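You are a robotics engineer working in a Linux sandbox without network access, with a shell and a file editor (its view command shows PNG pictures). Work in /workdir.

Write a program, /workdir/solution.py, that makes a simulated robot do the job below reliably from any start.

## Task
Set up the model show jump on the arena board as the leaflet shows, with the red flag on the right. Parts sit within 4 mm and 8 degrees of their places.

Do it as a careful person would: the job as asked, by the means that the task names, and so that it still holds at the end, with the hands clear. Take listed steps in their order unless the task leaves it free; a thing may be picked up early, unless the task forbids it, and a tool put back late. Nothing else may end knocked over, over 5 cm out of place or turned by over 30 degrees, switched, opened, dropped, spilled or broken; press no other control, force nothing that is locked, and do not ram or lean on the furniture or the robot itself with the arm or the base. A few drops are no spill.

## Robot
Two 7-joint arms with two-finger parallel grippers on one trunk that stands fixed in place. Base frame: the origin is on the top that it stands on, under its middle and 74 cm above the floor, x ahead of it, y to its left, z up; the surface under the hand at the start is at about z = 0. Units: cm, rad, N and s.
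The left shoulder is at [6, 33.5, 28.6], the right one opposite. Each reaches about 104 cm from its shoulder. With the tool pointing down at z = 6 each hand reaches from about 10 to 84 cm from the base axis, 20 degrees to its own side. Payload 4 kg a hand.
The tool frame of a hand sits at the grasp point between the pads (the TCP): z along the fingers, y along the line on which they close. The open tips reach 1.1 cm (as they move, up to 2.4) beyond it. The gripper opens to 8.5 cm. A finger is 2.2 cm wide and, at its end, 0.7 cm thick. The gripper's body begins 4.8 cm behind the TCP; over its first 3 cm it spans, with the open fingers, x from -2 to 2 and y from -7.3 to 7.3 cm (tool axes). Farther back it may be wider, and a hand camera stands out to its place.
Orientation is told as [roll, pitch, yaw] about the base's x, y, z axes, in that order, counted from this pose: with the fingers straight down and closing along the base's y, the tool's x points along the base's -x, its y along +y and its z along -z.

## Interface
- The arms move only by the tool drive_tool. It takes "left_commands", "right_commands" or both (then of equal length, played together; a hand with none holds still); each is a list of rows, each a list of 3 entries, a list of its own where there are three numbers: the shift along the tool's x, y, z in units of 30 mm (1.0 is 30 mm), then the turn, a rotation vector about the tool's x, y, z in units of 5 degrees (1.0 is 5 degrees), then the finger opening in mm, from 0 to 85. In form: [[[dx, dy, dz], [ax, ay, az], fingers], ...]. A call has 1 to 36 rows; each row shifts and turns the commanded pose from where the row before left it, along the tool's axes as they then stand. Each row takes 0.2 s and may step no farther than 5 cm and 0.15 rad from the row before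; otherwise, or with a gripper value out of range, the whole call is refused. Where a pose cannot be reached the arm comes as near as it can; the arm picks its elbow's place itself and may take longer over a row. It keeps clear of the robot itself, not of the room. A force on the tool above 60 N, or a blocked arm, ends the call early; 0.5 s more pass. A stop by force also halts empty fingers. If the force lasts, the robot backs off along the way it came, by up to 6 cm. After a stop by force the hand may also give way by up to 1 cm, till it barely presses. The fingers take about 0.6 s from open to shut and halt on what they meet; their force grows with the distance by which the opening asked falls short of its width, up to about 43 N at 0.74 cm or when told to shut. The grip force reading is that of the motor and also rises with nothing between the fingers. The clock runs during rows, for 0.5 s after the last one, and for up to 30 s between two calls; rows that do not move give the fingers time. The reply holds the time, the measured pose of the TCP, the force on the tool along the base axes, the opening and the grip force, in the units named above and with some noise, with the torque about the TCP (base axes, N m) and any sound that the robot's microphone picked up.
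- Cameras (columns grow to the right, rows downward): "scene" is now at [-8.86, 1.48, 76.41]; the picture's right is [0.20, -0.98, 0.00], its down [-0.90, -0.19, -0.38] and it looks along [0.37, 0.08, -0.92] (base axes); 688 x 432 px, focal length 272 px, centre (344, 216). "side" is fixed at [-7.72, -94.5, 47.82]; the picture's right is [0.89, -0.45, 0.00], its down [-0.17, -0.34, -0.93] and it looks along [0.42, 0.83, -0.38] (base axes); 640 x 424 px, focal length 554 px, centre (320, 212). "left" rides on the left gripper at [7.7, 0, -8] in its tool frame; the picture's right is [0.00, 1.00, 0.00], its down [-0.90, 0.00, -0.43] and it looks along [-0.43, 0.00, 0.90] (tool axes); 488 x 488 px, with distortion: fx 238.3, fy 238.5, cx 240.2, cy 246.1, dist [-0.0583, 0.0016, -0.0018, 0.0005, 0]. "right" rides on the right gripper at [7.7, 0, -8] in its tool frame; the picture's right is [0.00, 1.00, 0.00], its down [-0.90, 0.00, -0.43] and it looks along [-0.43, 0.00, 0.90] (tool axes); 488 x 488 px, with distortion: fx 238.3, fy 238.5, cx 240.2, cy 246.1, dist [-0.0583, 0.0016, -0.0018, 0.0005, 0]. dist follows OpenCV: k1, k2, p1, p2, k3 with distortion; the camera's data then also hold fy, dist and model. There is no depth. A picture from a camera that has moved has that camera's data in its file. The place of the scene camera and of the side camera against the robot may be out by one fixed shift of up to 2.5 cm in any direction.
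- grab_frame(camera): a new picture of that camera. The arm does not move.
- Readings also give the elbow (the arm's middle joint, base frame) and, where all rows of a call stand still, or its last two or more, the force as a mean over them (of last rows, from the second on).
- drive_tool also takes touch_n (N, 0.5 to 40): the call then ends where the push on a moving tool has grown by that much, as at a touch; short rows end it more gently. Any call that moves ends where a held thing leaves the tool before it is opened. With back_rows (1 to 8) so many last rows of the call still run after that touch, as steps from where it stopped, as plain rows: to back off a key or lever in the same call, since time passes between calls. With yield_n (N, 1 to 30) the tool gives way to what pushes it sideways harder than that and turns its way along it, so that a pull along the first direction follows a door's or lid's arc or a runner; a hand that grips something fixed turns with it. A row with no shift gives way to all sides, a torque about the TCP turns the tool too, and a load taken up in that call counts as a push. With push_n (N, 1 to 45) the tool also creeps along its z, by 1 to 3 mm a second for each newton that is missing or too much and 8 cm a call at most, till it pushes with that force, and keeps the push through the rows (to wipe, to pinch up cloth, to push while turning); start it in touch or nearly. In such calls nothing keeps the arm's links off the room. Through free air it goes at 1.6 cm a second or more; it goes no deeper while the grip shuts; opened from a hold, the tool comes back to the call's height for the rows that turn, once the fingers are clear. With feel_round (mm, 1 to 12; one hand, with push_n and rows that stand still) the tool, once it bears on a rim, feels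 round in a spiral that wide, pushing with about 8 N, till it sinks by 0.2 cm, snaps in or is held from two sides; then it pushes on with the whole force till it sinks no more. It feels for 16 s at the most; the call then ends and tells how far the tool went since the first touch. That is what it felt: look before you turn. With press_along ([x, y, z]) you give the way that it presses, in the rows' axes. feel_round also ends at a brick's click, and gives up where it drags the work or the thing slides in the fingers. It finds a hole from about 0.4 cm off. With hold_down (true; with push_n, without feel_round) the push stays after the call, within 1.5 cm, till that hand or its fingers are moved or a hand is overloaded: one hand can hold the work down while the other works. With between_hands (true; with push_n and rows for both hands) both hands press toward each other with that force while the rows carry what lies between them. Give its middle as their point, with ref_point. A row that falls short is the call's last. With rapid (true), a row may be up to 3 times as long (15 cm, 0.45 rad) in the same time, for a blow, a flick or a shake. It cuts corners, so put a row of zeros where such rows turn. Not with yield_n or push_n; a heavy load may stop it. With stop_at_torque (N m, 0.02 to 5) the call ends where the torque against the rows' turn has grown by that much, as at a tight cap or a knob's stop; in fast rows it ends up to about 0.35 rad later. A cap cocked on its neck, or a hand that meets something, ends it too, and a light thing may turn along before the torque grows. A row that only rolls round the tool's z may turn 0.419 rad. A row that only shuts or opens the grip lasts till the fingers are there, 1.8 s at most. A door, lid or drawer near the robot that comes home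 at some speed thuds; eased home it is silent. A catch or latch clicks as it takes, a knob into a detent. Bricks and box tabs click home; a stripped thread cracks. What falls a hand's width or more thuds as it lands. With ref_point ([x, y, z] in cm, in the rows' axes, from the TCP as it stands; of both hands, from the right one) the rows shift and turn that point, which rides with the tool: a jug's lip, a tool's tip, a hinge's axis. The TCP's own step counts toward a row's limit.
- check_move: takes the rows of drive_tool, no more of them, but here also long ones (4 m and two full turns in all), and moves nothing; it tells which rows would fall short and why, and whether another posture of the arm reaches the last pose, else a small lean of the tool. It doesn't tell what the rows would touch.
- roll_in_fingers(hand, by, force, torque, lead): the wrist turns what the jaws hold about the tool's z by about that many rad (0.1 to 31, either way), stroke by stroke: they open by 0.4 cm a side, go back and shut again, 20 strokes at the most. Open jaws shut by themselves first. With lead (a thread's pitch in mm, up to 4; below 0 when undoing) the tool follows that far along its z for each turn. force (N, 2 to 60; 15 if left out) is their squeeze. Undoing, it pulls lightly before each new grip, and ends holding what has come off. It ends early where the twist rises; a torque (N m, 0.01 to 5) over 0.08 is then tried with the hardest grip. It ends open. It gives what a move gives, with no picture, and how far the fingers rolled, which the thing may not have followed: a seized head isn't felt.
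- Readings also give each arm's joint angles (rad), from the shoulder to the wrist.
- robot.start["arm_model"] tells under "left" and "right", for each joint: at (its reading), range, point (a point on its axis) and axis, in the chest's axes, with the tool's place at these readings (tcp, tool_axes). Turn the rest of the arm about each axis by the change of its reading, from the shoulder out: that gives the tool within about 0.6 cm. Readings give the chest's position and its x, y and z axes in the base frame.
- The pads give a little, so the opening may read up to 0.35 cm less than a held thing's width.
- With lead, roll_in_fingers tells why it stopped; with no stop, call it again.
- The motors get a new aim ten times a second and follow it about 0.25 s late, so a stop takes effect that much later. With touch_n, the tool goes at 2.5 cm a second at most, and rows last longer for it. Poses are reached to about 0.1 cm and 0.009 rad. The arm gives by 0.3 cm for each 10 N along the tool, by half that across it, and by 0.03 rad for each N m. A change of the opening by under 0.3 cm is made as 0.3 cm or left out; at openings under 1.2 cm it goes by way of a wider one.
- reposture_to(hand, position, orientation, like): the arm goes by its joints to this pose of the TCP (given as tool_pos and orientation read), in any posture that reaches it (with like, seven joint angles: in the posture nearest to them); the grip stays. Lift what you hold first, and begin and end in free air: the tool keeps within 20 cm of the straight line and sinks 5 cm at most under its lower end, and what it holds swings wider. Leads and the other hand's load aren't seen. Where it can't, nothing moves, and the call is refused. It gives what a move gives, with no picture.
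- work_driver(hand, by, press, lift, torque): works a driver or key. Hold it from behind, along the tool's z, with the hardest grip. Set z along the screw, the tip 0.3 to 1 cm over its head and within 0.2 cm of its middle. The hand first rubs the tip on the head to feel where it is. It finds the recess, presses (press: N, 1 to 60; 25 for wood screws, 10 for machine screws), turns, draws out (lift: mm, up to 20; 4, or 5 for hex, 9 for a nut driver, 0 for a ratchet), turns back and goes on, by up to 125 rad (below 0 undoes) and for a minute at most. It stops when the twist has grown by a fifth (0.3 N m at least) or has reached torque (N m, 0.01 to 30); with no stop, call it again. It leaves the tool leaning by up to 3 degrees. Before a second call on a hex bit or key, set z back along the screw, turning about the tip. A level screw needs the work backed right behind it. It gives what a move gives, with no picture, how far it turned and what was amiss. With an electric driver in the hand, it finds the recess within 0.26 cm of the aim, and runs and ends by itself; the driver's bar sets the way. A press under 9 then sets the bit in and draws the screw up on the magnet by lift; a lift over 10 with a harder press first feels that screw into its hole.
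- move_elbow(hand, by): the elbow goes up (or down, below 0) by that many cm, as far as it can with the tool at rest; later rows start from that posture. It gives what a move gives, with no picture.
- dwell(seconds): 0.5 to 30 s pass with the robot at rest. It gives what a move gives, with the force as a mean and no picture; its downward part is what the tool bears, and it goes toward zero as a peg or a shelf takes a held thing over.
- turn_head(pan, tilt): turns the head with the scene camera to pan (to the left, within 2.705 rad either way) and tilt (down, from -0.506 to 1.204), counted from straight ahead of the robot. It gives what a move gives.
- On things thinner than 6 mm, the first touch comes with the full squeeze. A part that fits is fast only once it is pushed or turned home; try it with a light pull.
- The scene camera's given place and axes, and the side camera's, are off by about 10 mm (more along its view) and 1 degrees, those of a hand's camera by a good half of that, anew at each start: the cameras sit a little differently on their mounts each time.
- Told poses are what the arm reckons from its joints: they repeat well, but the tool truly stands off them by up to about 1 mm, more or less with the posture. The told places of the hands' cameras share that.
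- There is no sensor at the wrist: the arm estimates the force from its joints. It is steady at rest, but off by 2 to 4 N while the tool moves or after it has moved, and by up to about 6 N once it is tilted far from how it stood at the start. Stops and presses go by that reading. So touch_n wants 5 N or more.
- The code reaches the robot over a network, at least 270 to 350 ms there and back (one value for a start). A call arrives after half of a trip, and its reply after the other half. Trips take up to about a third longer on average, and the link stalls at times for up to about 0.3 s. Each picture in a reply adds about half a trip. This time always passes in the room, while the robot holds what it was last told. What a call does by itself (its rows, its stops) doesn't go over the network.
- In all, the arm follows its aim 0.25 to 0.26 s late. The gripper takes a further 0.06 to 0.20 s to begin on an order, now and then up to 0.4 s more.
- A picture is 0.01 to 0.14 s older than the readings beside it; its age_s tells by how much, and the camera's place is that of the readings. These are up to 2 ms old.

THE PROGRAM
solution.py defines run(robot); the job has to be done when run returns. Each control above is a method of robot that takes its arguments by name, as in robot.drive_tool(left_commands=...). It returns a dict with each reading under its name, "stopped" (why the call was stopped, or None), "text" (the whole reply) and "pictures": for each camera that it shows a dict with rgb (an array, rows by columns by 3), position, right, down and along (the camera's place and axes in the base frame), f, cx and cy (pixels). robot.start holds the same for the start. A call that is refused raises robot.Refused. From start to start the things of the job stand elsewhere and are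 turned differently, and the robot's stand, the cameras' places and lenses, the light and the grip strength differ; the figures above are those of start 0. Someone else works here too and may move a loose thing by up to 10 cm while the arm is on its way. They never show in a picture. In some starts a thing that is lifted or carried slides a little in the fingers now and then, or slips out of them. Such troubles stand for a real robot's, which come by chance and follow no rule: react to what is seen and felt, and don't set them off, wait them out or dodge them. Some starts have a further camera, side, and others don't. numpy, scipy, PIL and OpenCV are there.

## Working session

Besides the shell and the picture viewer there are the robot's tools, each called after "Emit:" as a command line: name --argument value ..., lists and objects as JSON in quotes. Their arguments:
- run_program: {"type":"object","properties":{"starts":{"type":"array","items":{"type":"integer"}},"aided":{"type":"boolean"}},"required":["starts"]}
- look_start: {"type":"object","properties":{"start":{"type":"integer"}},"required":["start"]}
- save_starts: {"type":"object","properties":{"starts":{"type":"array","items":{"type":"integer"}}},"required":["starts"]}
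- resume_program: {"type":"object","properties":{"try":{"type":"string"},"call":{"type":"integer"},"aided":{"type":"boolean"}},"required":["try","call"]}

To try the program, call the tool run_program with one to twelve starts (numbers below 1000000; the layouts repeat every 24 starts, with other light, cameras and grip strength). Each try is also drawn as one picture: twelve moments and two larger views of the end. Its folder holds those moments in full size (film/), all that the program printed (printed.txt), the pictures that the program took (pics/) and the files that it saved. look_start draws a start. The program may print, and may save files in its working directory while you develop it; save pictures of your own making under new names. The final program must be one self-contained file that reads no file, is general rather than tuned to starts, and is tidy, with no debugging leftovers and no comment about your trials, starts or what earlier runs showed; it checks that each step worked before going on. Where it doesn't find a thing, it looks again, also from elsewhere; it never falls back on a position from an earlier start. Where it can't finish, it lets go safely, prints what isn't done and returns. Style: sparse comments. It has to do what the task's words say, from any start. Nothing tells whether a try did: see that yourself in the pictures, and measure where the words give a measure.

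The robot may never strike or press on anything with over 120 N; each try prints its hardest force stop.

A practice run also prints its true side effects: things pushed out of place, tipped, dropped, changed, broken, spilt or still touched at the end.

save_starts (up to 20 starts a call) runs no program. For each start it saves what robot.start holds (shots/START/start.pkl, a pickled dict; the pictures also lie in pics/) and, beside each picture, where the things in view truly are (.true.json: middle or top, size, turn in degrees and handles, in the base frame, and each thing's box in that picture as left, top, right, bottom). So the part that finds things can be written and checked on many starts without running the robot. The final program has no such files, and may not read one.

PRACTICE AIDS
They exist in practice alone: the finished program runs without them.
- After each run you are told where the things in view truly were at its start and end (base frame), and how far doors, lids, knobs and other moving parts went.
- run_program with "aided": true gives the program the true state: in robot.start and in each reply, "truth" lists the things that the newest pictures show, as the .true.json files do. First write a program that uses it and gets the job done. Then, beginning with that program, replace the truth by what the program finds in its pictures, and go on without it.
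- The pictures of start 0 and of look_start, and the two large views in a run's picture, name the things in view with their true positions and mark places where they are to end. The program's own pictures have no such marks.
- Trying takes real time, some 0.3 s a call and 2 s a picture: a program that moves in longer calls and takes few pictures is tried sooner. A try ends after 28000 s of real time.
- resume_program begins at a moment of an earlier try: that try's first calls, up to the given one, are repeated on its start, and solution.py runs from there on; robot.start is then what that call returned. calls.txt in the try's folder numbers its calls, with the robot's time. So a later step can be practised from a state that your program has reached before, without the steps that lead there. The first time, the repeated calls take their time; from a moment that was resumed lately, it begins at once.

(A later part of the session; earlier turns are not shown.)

```bash
cd /workdir && ls && wc -l src/*.py && cat build.sh
```

```text
__pycache__
build.sh
c1.py
c2.py
c3.py
c4.py
devlib.py
dims.py
e1.py
e2.py
ed.py
fake.py
fdrop.py
fdrop2.py
fk.sh
fwhy.py
h1.py
h10.py
h11.py
h12.py
h13.py
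h14.py
h15.py
h2.py
h3.py
h4.py
h5.py
h6.py
h7.py
h8.py
h9.py
k1.py
k2.py
k3.py
k4.py
m1.py
m2.py
m3.py
mounts16.pkl
pics
r1.py
r2.py
r3.py
reg.py
runs
samples.pkl
shots
sm.py
snaplib.py
solution.py
src
src_010
src_011
src_012
src_013
src_014
src_015
src_016
src_017
src_018
start0
startmounts.pkl
t1.py
t10.py
t11.py
t12.py
t13.py
t14.py
t2.py
t3.py
t4.py
t5.py
t6.py
t7.py
t8.py
t9.py
t_follow.py
t_kin.py
t_lay.py
t_spot.py
tools_list.py
truthlib.py
v
v24.py
v6.py
v8.py
v8b.py
   191 src/10_geom.py
   121 src/20_arm.py
   218 src/30_fit.py
   157 src/40_kinds.py
   354 src/50_spot.py
    75 src/55_tumble.py
   189 src/60_motion.py
   144 src/70_plan.py
   296 src/80_world.py
   647 src/90_job.py
    22 src/dev_drop.py
    79 src/dev_hook.py
    25 src/dev_resume.py
    52 src/explore2.py
    62 src/explore_base.py
    33 src/x_small.py
     1 src/x_survey.py
  2666 total
#!/bin/sh
# build.sh [dev]
cd /workdir; cat src/[0-9]*.py > solution.py
[ "$1" = dev ] && cat src/dev_hook.py >> solution.py
[ -n "$2" ] && cat "$2" >> solution.py
python -m py_compile solution.py && wc -l solution.py
```

```bash
cd /workdir && grep -n "sight_slot" -A45 src/*.py | sed -n 1,200p
```

```text
src/90_job.py:487:    def sight_slot(self, plan):
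src/90_job.py-488-        """The tool pose that would seat the load, from one picture of both it and the board."""
src/90_job.py-489-        arm, goal, view = plan.arm, plan.goal, self.look(plan.arm)
src/90_job.py-490-        self.check_hold(arm, view)
src/90_job.py-491-        view.robot += goal.kind.solid.at(arm.tool @ arm.hold).grown(0.15)
src/90_job.py-492-        board = self.world.see_board(view, goal.at[:3, 3] + goal.entry * Z)
src/90_job.py-493-        if board is None:
src/90_job.py-494-            raise Trouble("the board wasn't where it had been")
src/90_job.py-495-        return board @ goal.at @ plan.turn @ inv(arm.hold)
src/90_job.py-496-
src/90_job.py-497-    def poise(self, plan, tool):
src/90_job.py-498-        """Brings the load just over its slot, looking till it stands right; gives the tool pose that would seat it."""
src/90_job.py-499-        arm, goal, kind = plan.arm, plan.goal, plan.goal.kind
src/90_job.py-500-        for _ in range(4):
src/90_job.py-501-            slid = unlike(kind, arm.hold, plan.grasp.hold, 0.3)
src/90_job.py-502-            if slid and setting(self.space(arm), kind, arm, tool @ arm.hold, goal.entry) == np.inf:
src/90_job.py-503-                raise Trouble(f'the {kind.name} has slid too far in the fingers')
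src/90_job.py-504-            over = shifted(tool, (goal.entry + 0.9) * Z)
src/90_job.py-505-            rise = lowest(kind.solid.at(over @ arm.hold)) - lowest(kind.solid.at(arm.tool @ arm.hold))
src/90_job.py-506-            up, across = shifted(arm.aim, max(rise, 0) * Z), shifted(over, max(-rise, 0) * Z)
src/90_job.py-507-            met = arm.drive(line(arm.aim, up, 0.5) + line(up, across, 1.0) + line(across, over, 0.7), touch_n=9)
src/90_job.py:508:            before, tool = tool, self.sight_slot(plan)
src/90_job.py-509-            if not met and not unlike(kind, before @ arm.hold, tool @ arm.hold, 0.4):
src/90_job.py-510-                return tool
src/90_job.py-511-        raise Trouble(f"the {kind.name} didn't come to rest over its place")
src/90_job.py-512-
src/90_job.py-513-    def standing_off(self, arm, tool):
src/90_job.py-514-        """How far the load's foot is above the seat that a tool pose gives it, and how far beside it."""
src/90_job.py-515-        foot = place(arm.hold, arm.load.kind.foot)
src/90_job.py-516-        off = place(arm.tool, foot) - place(tool, foot)
src/90_job.py-517-        return min(off[:, 2].max(), off[:, 2].mean() + 0.15), np.linalg.norm(off[:, :2].mean(0))
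src/90_job.py-518-
src/90_job.py-519-    def fit_in(self, plan):
src/90_job.py-520-        """Seats the load in its slot. One that lands on the rim is lifted and aimed anew, or feels its way in."""
src/90_job.py-521-        arm, goal, world = plan.arm, plan.goal, self.world
src/90_job.py-522-        tool = world.board @ goal.at @ plan.turn @ inv(arm.hold)
src/90_job.py-523-        for _ in range(3):
src/90_job.py-524-            self.bring(arm, tool, goal.hover)
src/90_job.py-525-            self.unsure = [goal] + [s for s in world.slots if s.filled]
src/90_job.py:526:            before, tool = tool, self.sight_slot(plan)
src/90_job.py-527-            if apart(before, tool) < 1.5:
src/90_job.py-528-                break
src/90_job.py-529-        home = min(0.45, 0.55 * goal.entry)
src/90_job.py-530-        for attempt in range(7):
src/90_job.py-531-            tool = self.poise(plan, tool)
src/90_job.py-532-            aside = spin(2.4 * attempt * Z) @ X * 0.04 * np.sqrt(max(attempt - 1, 0))
src/90_job.py-533-            if not self.lower(arm, shifted(tool, aside), goal.entry):
src/90_job.py-534-                break
src/90_job.py:535:            tool = self.sight_slot(plan)
src/90_job.py-536-            above, beside = self.standing_off(arm, tool)
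src/90_job.py-537-            entered = above < goal.entry - 0.45
src/90_job.py-538-            if above > home and goal.kind not in POLE.values() and (entered or attempt and goal.kind not in STANDARD.values()):
src/90_job.py-539-                feel = {} if entered else {'feel_round': 2}
src/90_job.py-540-                arm.drive([arm.aim] * 4, push_n=9, press_along=(-arm.aim[2, :3]).tolist(), **feel)
src/90_job.py:541:                tool = self.sight_slot(plan)
src/90_job.py-542-                above, beside = self.standing_off(arm, tool)
src/90_job.py-543-            if above < home and beside < 0.35:
src/90_job.py-544-                self.let_go(arm)
src/90_job.py-545-                goal.filled, self.unsure = True, []
src/90_job.py-546-                self.inspect([goal], self.look(arm))
src/90_job.py-547-                return
src/90_job.py-548-        self.failed += [(arm, tool), (arm, plan.grasp.tool)]
src/90_job.py-549-        raise Trouble(f"{goal.name} didn't go home")
src/90_job.py-550-
src/90_job.py-551-    def inspect(self, slots, view=None):
src/90_job.py-552-        """Checks in pictures whether slots are filled; tells whether all is as believed, and corrects what isn't."""
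src/90_job.py-553-        world, open_, against = self.world, list(slots), dict.fromkeys(slots, 0)
src/90_job.py-554-        for _ in range(3 + len(slots) // 3):
src/90_job.py-555-            if not open_:
src/90_job.py-556-                break
src/90_job.py-557-            points = np.array([s.at[:3, 3] + (2 * s.kind.middle[2] + 0.7) * Z for s in open_])
src/90_job.py-558-            focus = (points[0] + points.mean(0)) / 2
src/90_job.py-559-            view = view or self.look_at(place(world.board, focus), place(world.board, points))
src/90_job.py-560-            board = view and world.see_board(view, focus, anew=True)
src/90_job.py-561-            for s in list(open_) if board is not None else []:
src/90_job.py-562-                there = world.see_slot(view, board, s)
src/90_job.py-563-                against[s] = 0 if there == s.filled else against[s] + (there is not None)
src/90_job.py-564-                if there == s.filled or against[s] > 1:
src/90_job.py-565-                    open_.remove(s)
src/90_job.py-566-            view = None
src/90_job.py-567-        wrong = [s for s in slots if against[s]]
src/90_job.py-568-        for s in wrong:
src/90_job.py-569-            s.filled = not s.filled
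src/90_job.py-570-            if not s.filled:
src/90_job.py-571-                world.fallen.add(s.kind)
src/90_job.py-572-                world.lose(s.kind, place(world.board, s.at[:3, 3]))
src/90_job.py-573-        return not wrong
src/90_job.py-574-
src/90_job.py-575-    def set_aside(self, arm):
src/90_job.py-576-        """Puts the load on bare bench, with the tips as low as they can go."""
src/90_job.py-577-        kind = arm.load.kind
src/90_job.py-578-        space, spots = self.space(arm), self.free_spots(kind, kind.nearest_rest(arm.tool @ arm.hold))
src/90_job.py-579-        for lift, T in itertools.product((0, 0.4, 1.0), spots):
src/90_job.py-580-            T = shifted(T, lift * Z)
src/90_job.py-581-            if not self.reluctance(arm, T @ inv(arm.hold)) and setting(space, kind, arm, T, 4.0) < np.inf:
src/90_job.py-582-                return self.put_down(arm, T)
src/90_job.py-583-        raise Trouble(f'there is no spot to put the {kind.name} down')
src/90_job.py-584-
src/90_job.py-585-    def recover(self):
src/90_job.py-586-        """Empties the hands after a trouble, and checks what may have changed on the board."""
--
src/dev_hook.py:57:logged(Job, 'sight_slot', lambda T, j, p: (brief(T), 'off', (place(p.arm.tool @ p.arm.hold, (0, 0, 0)) - place(T @ p.arm.hold, (0, 0, 0))).round(2).tolist()))
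src/dev_hook.py-58-logged(globals(), 'see_load', lambda r, v, arm, *a: ('score %.2f' % r[1], 'moved', (r[0] - arm.hold)[:3, 3].round(2).tolist(), np.degrees(rotvec(r[0][:3, :3] @ arm.hold[:3, :3].T)).round(1).tolist()))
src/dev_hook.py-59-logged(globals(), 'fit_mount', lambda r, *a: (r[0][:3, 3], np.degrees(rotvec(r[0][:3, :3])), brief(r[1])))
src/dev_hook.py-60-logged(globals(), 'find_board', lambda T, *a: None if T is None else brief(T))
src/dev_hook.py-61-logged(globals(), 'triangulate', lambda r, views, k, *a: (k.name, brief(r[0]), 'up %.2f' % r[0][2, 2], np.round(r[1].astype(float), 2).tolist(), 'lead %.2f' % r[2]))
src/dev_hook.py-62-logged(globals(), 'likeness', lambda r, *a: len(r.points))
src/dev_hook.py-63-plain_fit_hold = fit_hold
src/dev_hook.py-64-def fit_hold(view, arm, hold, shapes, blocks):
src/dev_hook.py-65-    r = plain_fit_hold(view, arm, hold, shapes, blocks)
src/dev_hook.py-66-    if len(shapes) == 1: note('grip fit %.2f' % r[1], 'moved', (r[0] - hold)[:3, 3].round(2), np.degrees(rotvec(r[0][:3, :3] @ hold[:3, :3].T)).round(1))
src/dev_hook.py-67-    return r
src/dev_hook.py-68-plain_init, plain_run, plain_print = Job.__init__, run, print
src/dev_hook.py-69-def init(self, robot):
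src/dev_hook.py-70-    STATE.job = self; plain_init(self, robot)
src/dev_hook.py-71-Job.__init__ = init
src/dev_hook.py-72-def print(*a, **k):
src/dev_hook.py-73-    if not k: plain_print('%d/%.0fs' % (STATE.calls, STATE.clock), *a, file=LOG, flush=True)
src/dev_hook.py-74-    plain_print(*a, **k)
src/dev_hook.py-75-def run(robot):
src/dev_hook.py-76-    t = time.time()
src/dev_hook.py-77-    pickle.dump({k: v for k, v in robot.start.items() if k != 'pictures'}, SNAP)
src/dev_hook.py-78-    plain_run(Recorder(robot))
src/dev_hook.py-79-    print('sim %.0f s, real %.0f s, %d pictures' % (STATE.clock, time.time() - t, STATE.pics))
```

```bash
cd /workdir && cat src/80_world.py
```

```text
# ---------------------------------------------------------------- what is known of the bench

class Slot:
    """A part's place on the board. It begins to go in at entry above that, and is in free air at hover."""

    def __init__(self, name, kind, at, entry, hover=None):
        self.name, self.kind, self.at, self.entry, self.hover = name, kind, at, entry, hover or entry + 3
        self.filled, self.lifts, self.T, self.cost, self.onward = False, 0, None, 0.0, None


def leaflet_steps():
    """The slots in the leaflet's order. The board's x is to the right as seen from the planters' side."""
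    sides = {1: 'right', -1: 'left'}
    recess = BOARD_TOP - RECESS_FLOOR
    steps = [[Slot('the wall', WALL, flat(0, 0, RECESS_FLOOR), recess)],
             [Slot(f'the {sides[s]} planter', PLANTER, flat(s * PLANTER_X, PLANTER_Y, RECESS_FLOOR), recess) for s in sides]]
    steps += [[Slot(f'the {sides[s]} {size} standard', STANDARD[size], flat(s * SOCKET_X, y, SOCKET_FLOOR),
                    BOARD_TOP - SOCKET_FLOOR) for s in sides] for size, y in SOCKET_Y.items()]
    steps += [[Slot(f'the cup on the {sides[s]} {size} standard', CUP,
                    flat(s * SOCKET_X, y, SOCKET_FLOOR + SHOULDER[size], np.pi * (s > 0)), POST_TOP[size] - SHOULDER[size])
               for size, y in SOCKET_Y.items() for s in sides]]
    steps += [[Slot(f'the {POLE[size].name}', POLE[size], flat(0, y, SOCKET_FLOOR + SHOULDER[size] + POLE_ON_CUP),
                    1.3, POST_TOP[size] - SHOULDER[size] + 1.5)] for size, y in SOCKET_Y.items()]
    top = SOCKET_FLOOR + POST_TOP['tall']
    return steps + [[Slot(f'the {FLAG[s].name}', FLAG[s], flat(s * SOCKET_X, SOCKET_Y['tall'], top - FLAG_DEPTH, np.pi * (s < 0)),
                          FLAG_DEPTH)] for s in sides]


class Thing:
    """A loose part, as last seen.

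    A doubtful one wasn't recognised there lately, but still counts as an obstacle. A rough one may lie anyhow.
    One with a slot still sits in the jump and is to be lifted off.
    """

    def __init__(self, kind, T, error, view=None, lead=1.0, rough=False):
        self.kind, self.T, self.error, self.view, self.lead, self.rough = kind, T, error, view, lead, rough
        self.doubt, self.likeness, self.slot = False, kind.shape, None

    @property
    def solid(self):
        return self.kind.solid.at(self.T)

    @property
    def middle(self):
        return place(self.T, self.kind.middle)

    def stand(self):
        """The piece of the rack or of the poles' cradle that it rests in."""
        ground = flat(*self.T[:2, 3], 0, heading(self.T))
        if self.kind in STANDARD.values() and self.T[2, 2] > 0.95 and abs(self.T[2, 3] - RACK_FLOOR) < 0.3:
            return [box(5.4, 5.4, (0, 1.7)).at(ground)]
        if self.kind in POLE.values() and abs(self.T[2, 3] - 0.6 - CRADLE_FLOOR) < 0.3:
            return [join([box(17, 6.6, (0, 0.5))] + [box((x, x + 1.6), 5.2, (0, 2.2)) for x in (-8.5, 6.9)]).at(ground)]
        return []


def sighting_error(view, point):
    sight = point - view.eye
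    return view.slop + 1.2 * (sight @ sight) / max(-sight[2], 0.4 * np.linalg.norm(sight)) / view.f[0]


def refind(view, thing, blocks, slack, fallen):
    """A part's pose and lead if it shows within about slack of where it was."""
    kind, T = thing.kind, thing.T
    steps = np.array([0, 1, -1, 2, -2]) * max(slack, 0.5)
    moves = np.array(list(itertools.product(steps, steps, steps / max(kind.radius, 2.5))))
    tried, merits = climb(view, kind, turned(T[None], thing.middle[None], moves)[0], 3, (0.7, 0.35, 0.2, 0.1))
    poses = [T] + list(tried[merits >= merits.max() - 0.2 * abs(merits.max())])
    T, edges, lead = best_fit(view, kind, poses, blocks, 0.5, fallen, thing)
    if edges > 0.45 and looks_right(view, kind, T, 0.25, edges):
        return T, lead
    T, edges = settle(view, kind, thing.T, blocks, 0.3)
    return (T, thing.lead) if edges > 0.52 and not (thing.doubt or unlike(kind, T, thing.T, 0.4)) else (None, 0)


class World:
    def __init__(self):
        self.board = self.house = self.leaflet = None
        self.steps = leaflet_steps()
        self.slots = [s for step in self.steps for s in step]
        self.loose, self.stands, self.fallen, self.lost = [], [], set(), {}
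        self.unseen = bench_grid(5)

    def placed(self, but=()):
        return [s.kind.solid.at(self.board @ s.at) for s in self.slots if s.filled and s not in but]

    def things(self, but=()):
        stands = self.stands + [stand for t in self.loose for stand in t.stand()]
        return join([BOARD.solid.at(self.board)] + self.placed(but) + stands + [t.solid for t in self.loose if t not in but])

    def fixtures(self, margin):
        solids = [TRUNK.grown(0.7)]
        if self.house is not None:
            solids.append(box(400, (-5 - margin, 40), (0, 200)).at(self.house))
        if self.leaflet is not None:
            solids.append(LEAFLET.solid.at(self.leaflet).grown(margin))
        return join(solids)

    def on_bench(self, p):
        near = (np.linalg.norm(p, axis=-1) < 90) & (np.linalg.norm(p, axis=-1) > 4) & (p[..., 0] > -30)
        if self.house is None or self.leaflet is None:
            return near
        along = place(inv(self.house), p) - (inv(self.house) @ self.leaflet)[0, 3] * X
        x, y, _ = np.moveaxis(place(inv(self.leaflet), p), -1, 0)
        return near & (along[..., 1] < -3) & (np.abs(along[..., 0]) < 78) & ((np.abs(x) > 21) | (y < 0))

    def levels(self, p):
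        beyond = (np.abs(place(inv(self.board), p)[:2]) - BOARD.solid.h[0, :2]).max()
        return [0.0] * bool(beyond > -2) + [BOARD_TOP] * bool(beyond < 1)

    def grounded(self, kind, T, eye):
        """A pose slid along its sight line onto the bench or the board, if it nearly rests there."""
        middle = place(T, kind.middle)
        off = min((level - lowest(kind.solid.at(T)) for level in self.levels(middle)), key=abs)
        return T if kind.levels or abs(off) > 0.35 else shifted(T, (middle - eye) * off / (middle - eye)[2])

    def lacking(self):
        return [kind for kind in KIT if sum(t.kind is kind and not t.doubt for t in self.loose) < self.wanted(kind)]

    def wanted(self, kind):
        return sum(s.kind is kind and not s.filled for s in self.slots)

    def prepare(self, view, known=None):
        """Judges a picture's colours, and which pixels the robot and the known solids leave clear."""
        view.colours = colour_maps(view, None if self.board is None else BOARD.solid.at(self.board))
        covers = [view.robot] + [solid.grown(0.3) for solid in known or []]
        if known is not None and self.leaflet is not None:
            covers.append(LEAFLET.solid.first().at(self.leaflet).grown(0.7))
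        view.clear = ~silhouette(view, join(covers))

    def see_room(self, view):
        """Finds the house wall and the leaflet before it; once both are known, only refines them."""
        self.prepare(view)
        house = find_house(view, None if self.leaflet is None else self.house)
        leaflet = None if house is None else find_leaflet(view, house, view.robot, self.leaflet)
        if leaflet is not None:
            self.house, self.leaflet = house, leaflet

    def landmarks(self, focus):
        """The board with what stands on it; its edges thin out away from a point."""
        parts = [(BOARD, np.eye(4))] + [(s.kind, s.at) for s in self.slots if s.filled]
        solid = join([kind.solid.at(at) for kind, at in parts])
        points, tangents, shares = [], [], []
        for kind, at in parts:
            points.append(place(at, kind.shape.points))
            tangents.append(kind.shape.tangents @ at[:3, :3].T)
            others = [k.solid.at(T).grown(0.2) for k, T in parts[1:] if T is not at]
            free = ~join(others).holds(points[-1]) if others else np.ones(len(points[-1]))
            inner = (np.abs(points[-1][:, :2]) < BOARD.solid.h[0, :2] - 0.1).all(1)
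            shares.append(free * np.where(inner & (kind is BOARD), 1.5, 0.4))
        points, tangents, shares = (np.concatenate(a) for a in (points, tangents, shares))
        keep = thinned(shares * (0.3 + 1 / (1 + ((points - focus) ** 2).sum(1) / 30)))
        return SimpleNamespace(shape=Edges(solid, points[keep], tangents[keep]), middle=BOARD.middle, radius=BOARD.radius)

    def see_board(self, view, focus, anew=False):
        """The board's pose as a picture shows it, most truly near a point of it; None if it isn't about where it was."""
        marks, blocks = self.landmarks(focus), join([view.robot] + [t.solid for t in self.loose])
        shifts = 0.15 * np.array(list(itertools.product(range(-8, 9), range(-8, 9), [0])))
        moved = sweep(view, marks.shape, self.board, blocks, self.board @ pose(focus), shifts, Z, 0.05)
        near, far = (settle(view, marks, T, blocks, 0.3) for T in (self.board, moved))
        T, score = far if far[1] > near[1] + 0.05 else near
        if anew and score <= 0.5:
            self.prepare(view)
            T = find_board(view, blocks, 0.1, self.board)
            T, score = (None, 0) if T is None else settle(view, marks, T, blocks, 0.3)
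        if score > 0.5:
            self.board = flat(*T[:2, 3], 0, heading(T))
            return T

    def observe(self, view):
        """Follows the known parts in a picture and spots the lacking ones."""
        self.prepare(view, self.placed())
        if view.slop < 0.5:
            seen = (colour_at(view, self.unseen, None) & colour_at(view, self.unseen + 3 * Z, None)
                    & view.inside(view.project(self.unseen), 30) & (np.linalg.norm(self.unseen - view.eye, axis=1) < 48))
            self.unseen = self.unseen[~seen]
        for thing in sorted(self.loose, key=lambda t: np.linalg.norm(t.middle - view.eye)):
            self.track(view, thing)
        blocks = join([view.robot] + self.placed() + [t.solid for t in self.loose if not t.doubt])
        for kind, T, lead in spot_parts(view, self.lacking(), self.levels, self.on_bench, blocks, self.fallen):
            T = self.grounded(kind, T, view.eye)
            self.add(Thing(kind, T, sighting_error(view, T[:3, 3]), view, lead, kind in self.fallen))
        for old in [t for t in self.loose if t.doubt]:
            if sum(t.kind is old.kind and not t.doubt and t.error < 0.35 for t in self.loose) >= self.wanted(old.kind):
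                self.remove(old)

    def track(self, view, thing):
        kind, error = thing.kind, sighting_error(view, thing.middle)
        (whole,), (clear,), _ = agreement(view, kind, thing.T)
        if clear > max(0.3 * whole, 30) and error < max(1.3 * thing.error, 0.35):
            blocks = join([view.robot] + self.placed() + [t.solid for t in self.loose if t is not thing and not t.doubt])
            T, lead = refind(view, thing, blocks, thing.error + error, kind in self.fallen)
            if T is not None:
                if error < 1.3 * thing.error or unlike(kind, T, thing.T, 2 * error + 0.3):
                    thing.T, thing.error, thing.view = self.grounded(kind, T, view.eye), error * (whole / clear) ** 0.5, view
                thing.doubt, thing.lead = False, lead
            elif clear > 0.6 * whole:
                self.mistrust(thing)
                place_ = silhouette(view, thing.solid) & view.clear
                if place_.any() and view.colours[place_, COLOURS.index('wood')].mean() > 0.85:
                    self.remove(thing)
        if not thing.doubt:
            view.clear &= ~silhouette(view, thing.solid.grown(0.25 + (thing.view is not view) * error))

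    def mistrust(self, thing):
        if not thing.doubt:
            thing.doubt = True
            self.lose(thing.kind, thing.middle)
            if self.fallen:
                self.fallen.add(thing.kind)

    def lose(self, kind, point, radius=16):
        """The bench round a point has to be looked at again."""
        self.lost[kind] = point * [1, 1, 0]
        grid = bench_grid(5)
        self.unseen = np.unique(np.vstack([self.unseen, grid[np.linalg.norm(grid - self.lost[kind], axis=1) < radius]]), axis=0)

    def add(self, new):
        """Takes in a newly spotted part, in place of doubtful ones that it accounts for."""
        for old in [t for t in self.loose if t.doubt and t.kind is new.kind and t.solid.gap(new.solid, 0) < 0]:
            self.remove(old)
        self.loose.append(new)

    def remove(self, thing):
        if thing.slot:
            thing.slot.filled, thing.slot.lifts = False, thing.slot.lifts + 1
        else:
            self.loose.remove(thing)
            self.stands += thing.stand() if thing.error < 0.5 else []

    def see_slot(self, view, board, place_):
        """Whether a picture shows a part in its slot; None if it doesn't show enough."""
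        kind, T = place_.kind, board @ place_.at
        others = join([view.robot] + [s.kind.solid.at(board @ s.at) for s in self.slots if s.filled and s is not place_])
        blocks = others + BOARD.solid.at(board)
        if len(shown_edges(view, kind.shape, inv(view.T) @ T, blocks.at(inv(view.T)))[0]) < 25:
            return None
        found, score = settle(view, kind, T, blocks, 0.3, 0.01)
        if kind is PLANTER:
            poses = [found] + [settle(view, kind, F, blocks, 0.3, 0.01)[0] for F in rivals(kind, found, True)]
            costs = misfits(view, kind, poses, ~silhouette(view, others.grown(0.1)))
            score *= costs[0] < costs.min() + 0.3
        return bool(score > 0.45 and apart(found, T) < 0.35 and angle(found, T) < rad(7))


def pads_of(arm):
    return pose((tip_reach(arm.width) - 1.0) * Z)


def gripper(arm):
    return (finger_solid(arm.width) + PALM).grown(0.15).at(arm.tool)


def fit_hold(view, arm, hold, shapes, blocks):
    """The held part's pose in the tool's frame near a guess, and how well the shapes fit; it stays between the pads."""
    def held(x):
        return pads_of(arm) @ nudge(x) @ inv(pads_of(arm)) @ hold

    fit = fit_edges([(view, shape, blocks) for shape in shapes], lambda x: [inv(view.T) @ arm.tool @ held(x)] * len(shapes),
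                    [0.08, 0.12, 0.08, 0.005, 0.012, 0.005], [4, 3, 2, 1.5, 1.5])
    return held(fit.x), 0.75 * fit.score[0] + 0.25 * fit.score[-1]


def likeness(view, kind, T, blocks):
    """The edges that a picture shows on a part, in its own frame, with no direction outweighing the others."""
    solid, eye = kind.shape.solid.grown(0.07), place(inv(T), view.eye)
    J = view.contrast()
    v, u = np.nonzero(silhouette(view, solid.at(T)) & (J[..., 0] + J[..., 2] > 0.65))
    xx, xy, yy = J[v, u].T
    turn = np.arctan2(2 * xy, xx - yy) / 2
    uv, normal = np.column_stack([u, v]), np.column_stack([np.cos(turn), np.sin(turn)])
    off, strength = edges_across(view, uv, normal, 1.5)
    keep = (np.abs(off) < 0.55) & (strength > 8) & view.inside(uv, 6)
    if not keep.any():
        return kind.shape
    uv, along = (uv + off[:, None] * normal)[keep], normal[keep, ::-1] * [1, -1]
    ways = view.rays(uv) @ T[:3, :3]
    hit, points, _ = solid.cast(eye, ways)
    hit[hit] = ~blocks.grown(0.08).hides(view.eye, place(T, points[hit]))
    bins = np.rint(turn[keep][hit] / rad(45)).astype(int) % 4
    hit[hit] = thinned(60 / np.bincount(bins, minlength=4)[bins])
    return Edges(kind.shape.solid, points[hit], unit(view.rays(uv + along) @ T[:3, :3] - ways)[hit])


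def see_load(view, arm, things):
    """The held part's pose in the tool's frame, and how well its likeness fits; it may have slid or turned."""
    shapes, blocks = [arm.load.likeness, arm.load.kind.shape], gripper(arm) + things
    still = fit_hold(view, arm, arm.hold, shapes, blocks)
    start = shifted(arm.hold, (still[0] - arm.hold)[1, 3] * Y)
    slides = 0.12 * np.array(list(itertools.product(range(-10, 11), [0], range(-6, 17))))
    T = sweep(view, shapes[0], arm.tool @ start, blocks, arm.tool @ pads_of(arm), slides, Y, 0.35)
    slid = fit_hold(view, arm, inv(arm.tool) @ T, shapes, blocks)
    return slid if slid[1] > still[1] + 0.05 else still
```

```bash
cd /workdir && sed -n 1,330p src/90_job.py
```

```text
# ---------------------------------------------------------------- the job

def vantage(target, azimuth, lean, height):
    """The tool pose whose camera looks at a point from a height."""
    R = spin(Z * azimuth) @ spin(-Y * lean) @ DOWN
    along = R @ CAMERA_ALONG
    return pose(target + along * (height - target[2]) / along[2] - R @ CAMERA_AT, R)


def spot(T, cost=0.0, onward=None):
    """A place on the bare bench, as a goal; onward() tells the cost of going on from there."""
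    return SimpleNamespace(kind=None, T=T, hover=4.0, cost=cost, onward=onward)


def persist(step, *arguments):
    for _ in range(2):
        try:
            return step(*arguments)
        except Trouble as trouble:
            print(f'Trying again: {trouble}.')
    return step(*arguments)


class Job:
    def __init__(self, robot):
        self.robot, self.world = robot, World()
        self.arms = [Arm(robot, name) for name in HANDS]
        self.scene_mount, self.margin = np.eye(4), 5.0
        self.busy, self.view, self.overview = None, None, None
        self.failed, self.unsure = [], []
        self.rng = np.random.default_rng(0)

    # ---- getting about and looking

    def other(self, arm):
        return self.arms[arm is self.arms[0]]

    def space(self, arm, but=(), high=False, parked=False):
        world, other = self.world, self.other(arm)
        body = other.rest.body if parked else other.body()
        unknown = [k for k in STANDARD.values() if k in world.lacking() and not (arm.load and arm.load.kind is k)]
        floor = OVER_ALL_PARTS if high or unknown else OVER_LOW_PARTS
        return Space(arm.kin, world.things(but), world.fixtures(self.margin) + body.grown(1.2), floor)

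    def choose_rest(self, arm):
        """A high, folded pose, as far round to the arm's own side as the house wall allows."""
        for azimuth in np.sign(arm.kin.shoulder[1]) * rad(np.arange(-40, 101, 10)):
            T = flat(*arm.kin.shoulder[:2], 50, azimuth) @ pose(26 * X, spin(Z * np.pi) @ DOWN)
            hand = hand_solid(8.5).at(T)
            if hand.gap(self.world.fixtures(self.margin), 2) >= 2 or not arm.rest:
                body = join([arm.kin.base, arm.kin.links(arm.kin.solve(T, 0)[0][0]), hand])
                arm.rest = SimpleNamespace(T=T, body=body)
            else:
                break

    def park(self, arm):
        if apart(arm.tool, arm.rest.T) > 2:
            arm.travel(arm.rest.T, self.space(arm, high=True))

    def use(self, arm):
        self.park(self.other(arm))
        self.busy = arm

    def look(self, arm=None):
        camera = arm.name if arm else 'scene'
        view = View(self.robot.grab_frame(camera=camera)['pictures'][camera], arm.mount if arm else self.scene_mount)
        view.slop, view.tool = (0.0, arm.tool) if arm else (0.8, None)
        parts = [TRUNK] + [a.body() for a in self.arms if a is not arm]
        parts = [join(parts).grown(0.8)]
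        if arm:
            parts += [(arm.kin.base + arm.kin.links(arm.q)).grown(0.5), (finger_solid(arm.width).grown(0.2) + PALM).at(arm.tool)]
            parts += [arm.load.kind.solid.at(arm.tool @ arm.hold).grown(0.25)] if arm.load else []
        view.robot = join(parts)
        self.view = view
        return view

    def vantages(self, arm, target, points):
        """Tool poses to look at a target from, each with its lean and the points that it would show."""
        fixed = join([TRUNK, self.other(arm).rest.body, arm.kin.base] + [s.grown(-0.1) for s in self.world.placed()])
        start = self.rng.uniform(0, 0.5)
        for azimuth, lean, height in itertools.product(start + rad(np.arange(0, 360, 30)), rad([0, 20, -20, 35]), (32, 38)):
            T = vantage(target, azimuth, lean, height)
            if stretch(arm.kin, T) < 1:
                eye = place(T, CAMERA_AT)
                shows = unit(points - eye) @ T[:3, :3] @ CAMERA_ALONG > np.cos(rad(40))
                shows[shows] = ~(fixed + (finger_solid(8.5) + PALM).at(T)).hides(eye, points[shows])
                yield SimpleNamespace(arm=arm, T=T, target=target, shows=shows, cost=abs(lean) + 0.03 * (height - 32))

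    def look_from(self, options):
        """Goes to the first of the vantages that can be reached and takes a picture."""
        spaces = {arm: self.space(arm, high=True, parked=True) for arm in self.arms}
        for option in options:
            arm, space = option.arm, spaces[option.arm]
            hand = hand_solid(8.5).at(option.T)
            if lowest(hand) < OVER_ALL_PARTS + 1 or hand.gap(space.things, 3) < 3 or hand.gap(space.column, 1) < 1:
                continue
            if any(cost < 0.8 for _, cost in space.postures(option.T[None])):
                self.use(arm)
                arm.opening = 8.5
                try:
                    arm.travel(option.T, self.space(arm, high=True))
                except Trouble:
                    continue
                return self.look(arm)

    def look_at(self, target, points):
        """A picture of the first point with as many of the others as may be."""
        options = [v for arm in self.arms for v in self.vantages(arm, target, points) if v.shows[0]]
        most = max([v.shows.sum() for v in options], default=1)
        options.sort(key=lambda v: v.cost + 0.3 * (v.arm is not self.busy) - 2 * v.shows.sum() / most + self.rng.uniform(0, 0.2))
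        return self.look_from(options)

    # ---- finding things

    def survey(self):
        world = self.world
        pan, tilt = self.robot.start['head pan, tilt']
        for by in (0, 0.5, -0.5, 0):
            if by or self.view:
                self.robot.turn_head(pan=pan + by, tilt=tilt)
            if world.leaflet is None or world.board is None:
                world.see_room(self.look())
                world.board = find_board(self.view, self.view.robot, 1.5) if world.board is None else world.board
            if not by and world.leaflet is not None and world.board is not None:
                break
        if world.board is None:
            raise Trouble("the board wasn't found")
        for arm in self.arms:
            self.choose_rest(arm)
        views = [view for arm in self.arms for view in persist(self.calibrate, arm)]
        persist(self.park, self.busy)
        self.calibrate_scene(self.look())
        self.margin = 1.2
        for arm in self.arms:
            self.choose_rest(arm)
        for view in views + [self.overview]:
            world.observe(view)
        persist(self.search, lambda: not world.lacking(), world.board[:3, 3])

    def calibrate(self, arm):
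        """Finds how the hand's camera truly sits, from pictures of the board from several sides."""
        world = self.world
        points = place(world.board, BOARD.shape.points[::8])
        options = [v for x in (-7, 7) for v in self.vantages(arm, place(world.board, (x, 0, BOARD_TOP)), points)]
        views, boards = [], []
        for _ in range(8):
            def cost(v):
                turns_from = [angle(v.T, view.tool) for view in views]
                if not views:
                    return 2 * v.cost - 3 * v.shows.mean() + 0.1 * angle(v.T, arm.tool)
                same_end = np.linalg.norm(v.target - views[-1].on_level(views[-1].centre, BOARD_TOP)) < 7
                return 2 * v.cost - 3 * v.shows.mean() + 2 * max(1.1 - min(turns_from), 0) + 0.1 * turns_from[-1] + same_end
            options.sort(key=cost)
            view = self.look_from(options)
            if view is None:
                break
            options = [v for v in options if angle(v.T, view.tool) > 0.1]
            world.prepare(view)
            T = find_board(view, view.robot, 0.7, world.board)
            if T is not None:
                views.append(view)
                boards.append(T)
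            if len(views) == 4:
                break
        if len(views) < 3:
            raise Trouble(f"the {arm.name} camera didn't see the board")
        arm.mount, world.board = fit_mount(views, boards)
        return views

    def calibrate_scene(self, view):
        world = self.world
        world.prepare(view)
        T = find_board(view, view.robot, 1.5, world.board)
        if T is not None:
            self.scene_mount = fit_mount([view], [T], world.board)[0]
        world.see_room(view)
        self.overview = view

    def search(self, found, near, radius=np.inf):
        """Looks over the bench, outward from a point, till found() or till all of it has been seen."""
        world = self.world
        while not found():
            points = world.unseen[world.on_bench(world.unseen) & (np.linalg.norm(world.unseen - near, axis=1) < radius)]
            if not len(points):
                return False
            bare = colour_at(self.overview, points[:, None] + bench_grid(1, 3.6), 'wood').mean(1) > 0.97
            points = points[np.argsort(np.linalg.norm(points - near, axis=1) + 50 * bare * (radius == np.inf))]
            close = points[np.linalg.norm(points - points[0], axis=1) < 32]
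            view = self.look_at((points[0] + close.mean(0)) / 2, close + 2 * Z)
            if view:
                world.observe(view)
            world.unseen = world.unseen[np.linalg.norm(world.unseen - points[0], axis=1) > (1 if view else 8)]
        return True

    def look_over_all(self):
        self.park(self.busy)
        self.overview = self.look()
        self.world.observe(self.overview)

    def examine(self, thing):
        """Pins down a part that may lie anyhow, from several sides; forgets it if the pictures don't bear it out."""
        world, kind, middle = self.world, thing.kind, thing.middle
        known = world.placed() + [t.solid for t in world.loose if t is not thing and not (t.doubt or t.rough)]
        blocks = join(known + [BOARD.solid.at(world.board)])
        points = np.vstack([place(thing.T, kind.corners), middle + (0.3 * kind.radius + 1) * Z])
        options = [v for arm in self.arms for v in self.vantages(arm, middle, points) if v.shows.mean() > 0.4]
        views, found = [], None

        def cost(v):
            sight = unit(place(v.T, CAMERA_AT) - middle)
            alike = max((sight @ unit(view.eye - middle) for view in views), default=0)
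            return (0.5 * v.cost + 0.5 * (v.arm is not self.busy) + 0.1 * angle(v.T, v.arm.tool)
                    - 2 * v.shows.mean() + 8 * max(alike - 0.8, 0))

        while len(views) < 5 and not (found and found.lead > 0.4):
            view = self.look_from(sorted(options, key=cost))
            if view is None:
                break
            world.prepare(view, known)
            views.append(view)
            if len(views) > 2:
                T, edges, lead = triangulate(views, kind, thing.T, (thing.view or view).eye, blocks)
                if sum(e > 0.5 and looks_right(v, kind, T, 0.25, e) for v, e in zip(views, edges)) > 1:
                    found = Thing(kind, T, 0.2, views[edges.argmax()], lead)
        world.remove(thing)
        if found:
            world.loose.append(found)
        else:
            world.lose(kind, middle)

    def find(self, kind):
        """All the loose parts of a kind: a missing one is looked for where it was lost, then everywhere."""
        world = self.world

        def found():
            return kind not in world.lacking()

        near = world.lost.get(kind, world.board[:3, 3])
        for again in range(6):
            if again in (3, 5):
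                self.look_over_all()
            self.search(found, near, 18 if again < 3 else np.inf)
            for thing in sorted(world.loose, key=lambda t: t.doubt):
                if thing.kind is kind and (thing.rough or thing.doubt and kind in world.fallen):
                    self.examine(thing)
            if found():
                return [t for t in world.loose if t.kind is kind and not t.doubt]
            world.fallen.add(kind)
            world.lose(kind, near, 16 if again < 2 else np.inf)
        raise Unfound(f"a {kind.name} wasn't found")

    # ---- bringing a part to its place

    def reluctance(self, arm, tool, thing=None):
        failures = sum(a is arm and apart(T, tool) < 1.5 and angle(T, tool) < 0.3 for a, T in self.failed)
        cost = 2.5 * failures if failures < 3 else np.inf
        if thing is None:
            return cost
        there = apart(backed_off(tool), arm.tool) < 2 and angle(tool, arm.tool) < 0.15
        leaning = 0.3 < thing.T[2, 2] < 0.9
        return cost + 0.4 * (arm is not self.busy) + 0.1 * angle(tool, arm.tool) - 0.7 * there - 3 * leaning

    def plan(self, things, goals, limit=np.inf, gone=()):
        spaces = {(arm, thing): self.space(arm, [thing, *gone], parked=True) for arm in self.arms for thing in things}
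        return best_plan(self.arms, things, goals, lambda *key: spaces[key], self.reluctance, limit)

    def free_spots(self, kind, R):
        """Poses on bare bench for a part turned by R, well within reach."""
        world, spots = self.world, []
        around = world.things() + world.fixtures(self.margin + 3)
        grid = bench_grid(4, 62)
        reach = np.array([np.linalg.norm(grid[:, :2] - arm.kin.shoulder[:2], axis=1) for arm in self.arms])
        for p in grid[np.argsort(np.maximum(np.abs(reach - 46).max(0), 8) + 0.1 * np.abs(reach - 46).min(0))]:
            if any(np.linalg.norm(p[:2] - T[:2, 3]) < 7 for T in spots):
                continue
            for yaw in rad(np.arange(0, 360, 45)):
                T = flat(*p, yaw) @ kind.resting(R, 0.0)
                solid = kind.solid.at(T)
                ground = solid.grown(2).corners().reshape(-1, 3) * [1, 1, 0]
                if solid.gap(around, 5) >= 4.5 and colour_at(self.overview, ground, 'wood').mean() > 0.8:
                    spots.append(T)
            if len(spots) >= 20:
                break
        return spots

    def hemmed_in(self, kind, T):
        """Whether the jump, built as far as it will be at a part's turn, would keep both hands from it."""
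        world = self.world
        before = world.slots[:max(i for i, s in enumerate(world.slots) if s.kind is kind)]
        jump = join([BOARD.solid] + [s.kind.solid.at(s.at).grown(0.5) for s in before]).at(world.board)
        spaces = [Space(arm.kin, jump, world.fixtures(self.margin), 0) for arm in self.arms]
        return jump.gap(kind.solid.at(T), 15) < 15 and not within_grasp(spaces, kind, T)

    def moving_aside(self, thing):
        spots = self.free_spots(thing.kind, thing.kind.nearest_rest(thing.T))
        return self.plan([thing], [spot(T) for T in spots if not self.hemmed_in(thing.kind, T)], gone=[thing.slot])

    def uncovering(self, thing):
        """A plan to lift a part off the jump again, where that is what keeps the hands from a fallen one."""
        def within_reach(gone):
            return within_grasp([self.space(arm, [thing, *gone], parked=True) for arm in self.arms], thing.kind, thing.T)

        gone = [s for s in self.world.slots if s.filled and s.lifts < 2 and s.kind in (PLANTER, *POLE.values(), *FLAG.values())]
        for s in gone if within_reach(gone) else []:
            others = [other for other in gone if other is not s]
            if not within_reach(others):
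                part = Thing(s.kind, self.world.board @ s.at, 0.3)
                part.slot = s
                return self.moving_aside(part)
            gone = others

    def by_stages(self, things, slots, gone=()):
        """A plan straight to a slot; else to a spot on the bench on the way there, turning a fallen part up in steps."""
        def onward(T, goals, limit):
            plan = self.plan([Thing(kind, T, 0)], goals, limit, [*things, *gone])
            return max(plan.cost, 0) if plan else np.inf

        kind, goals = things[0].kind, slots
        best = self.plan(things, slots, DIRECT_LIMIT, gone)
        tipped = kind.rests[1:] if any(t.T[2, 2] < 0.9 for t in things) else []
        for rests, limit in ((UPRIGHT, DIRECT_LIMIT - 1), (tipped, np.inf), (tipped, np.inf)):
            if rests and not best:
                spots = [T for R in rests for T in self.free_spots(kind, R)]
                goals = goals + [spot(T, 1.5, cache(partial(onward, T, goals, limit))) for T in spots]
                best = self.plan(things, goals, np.inf, gone)
        return best

    def choose(self, things, slots):
```

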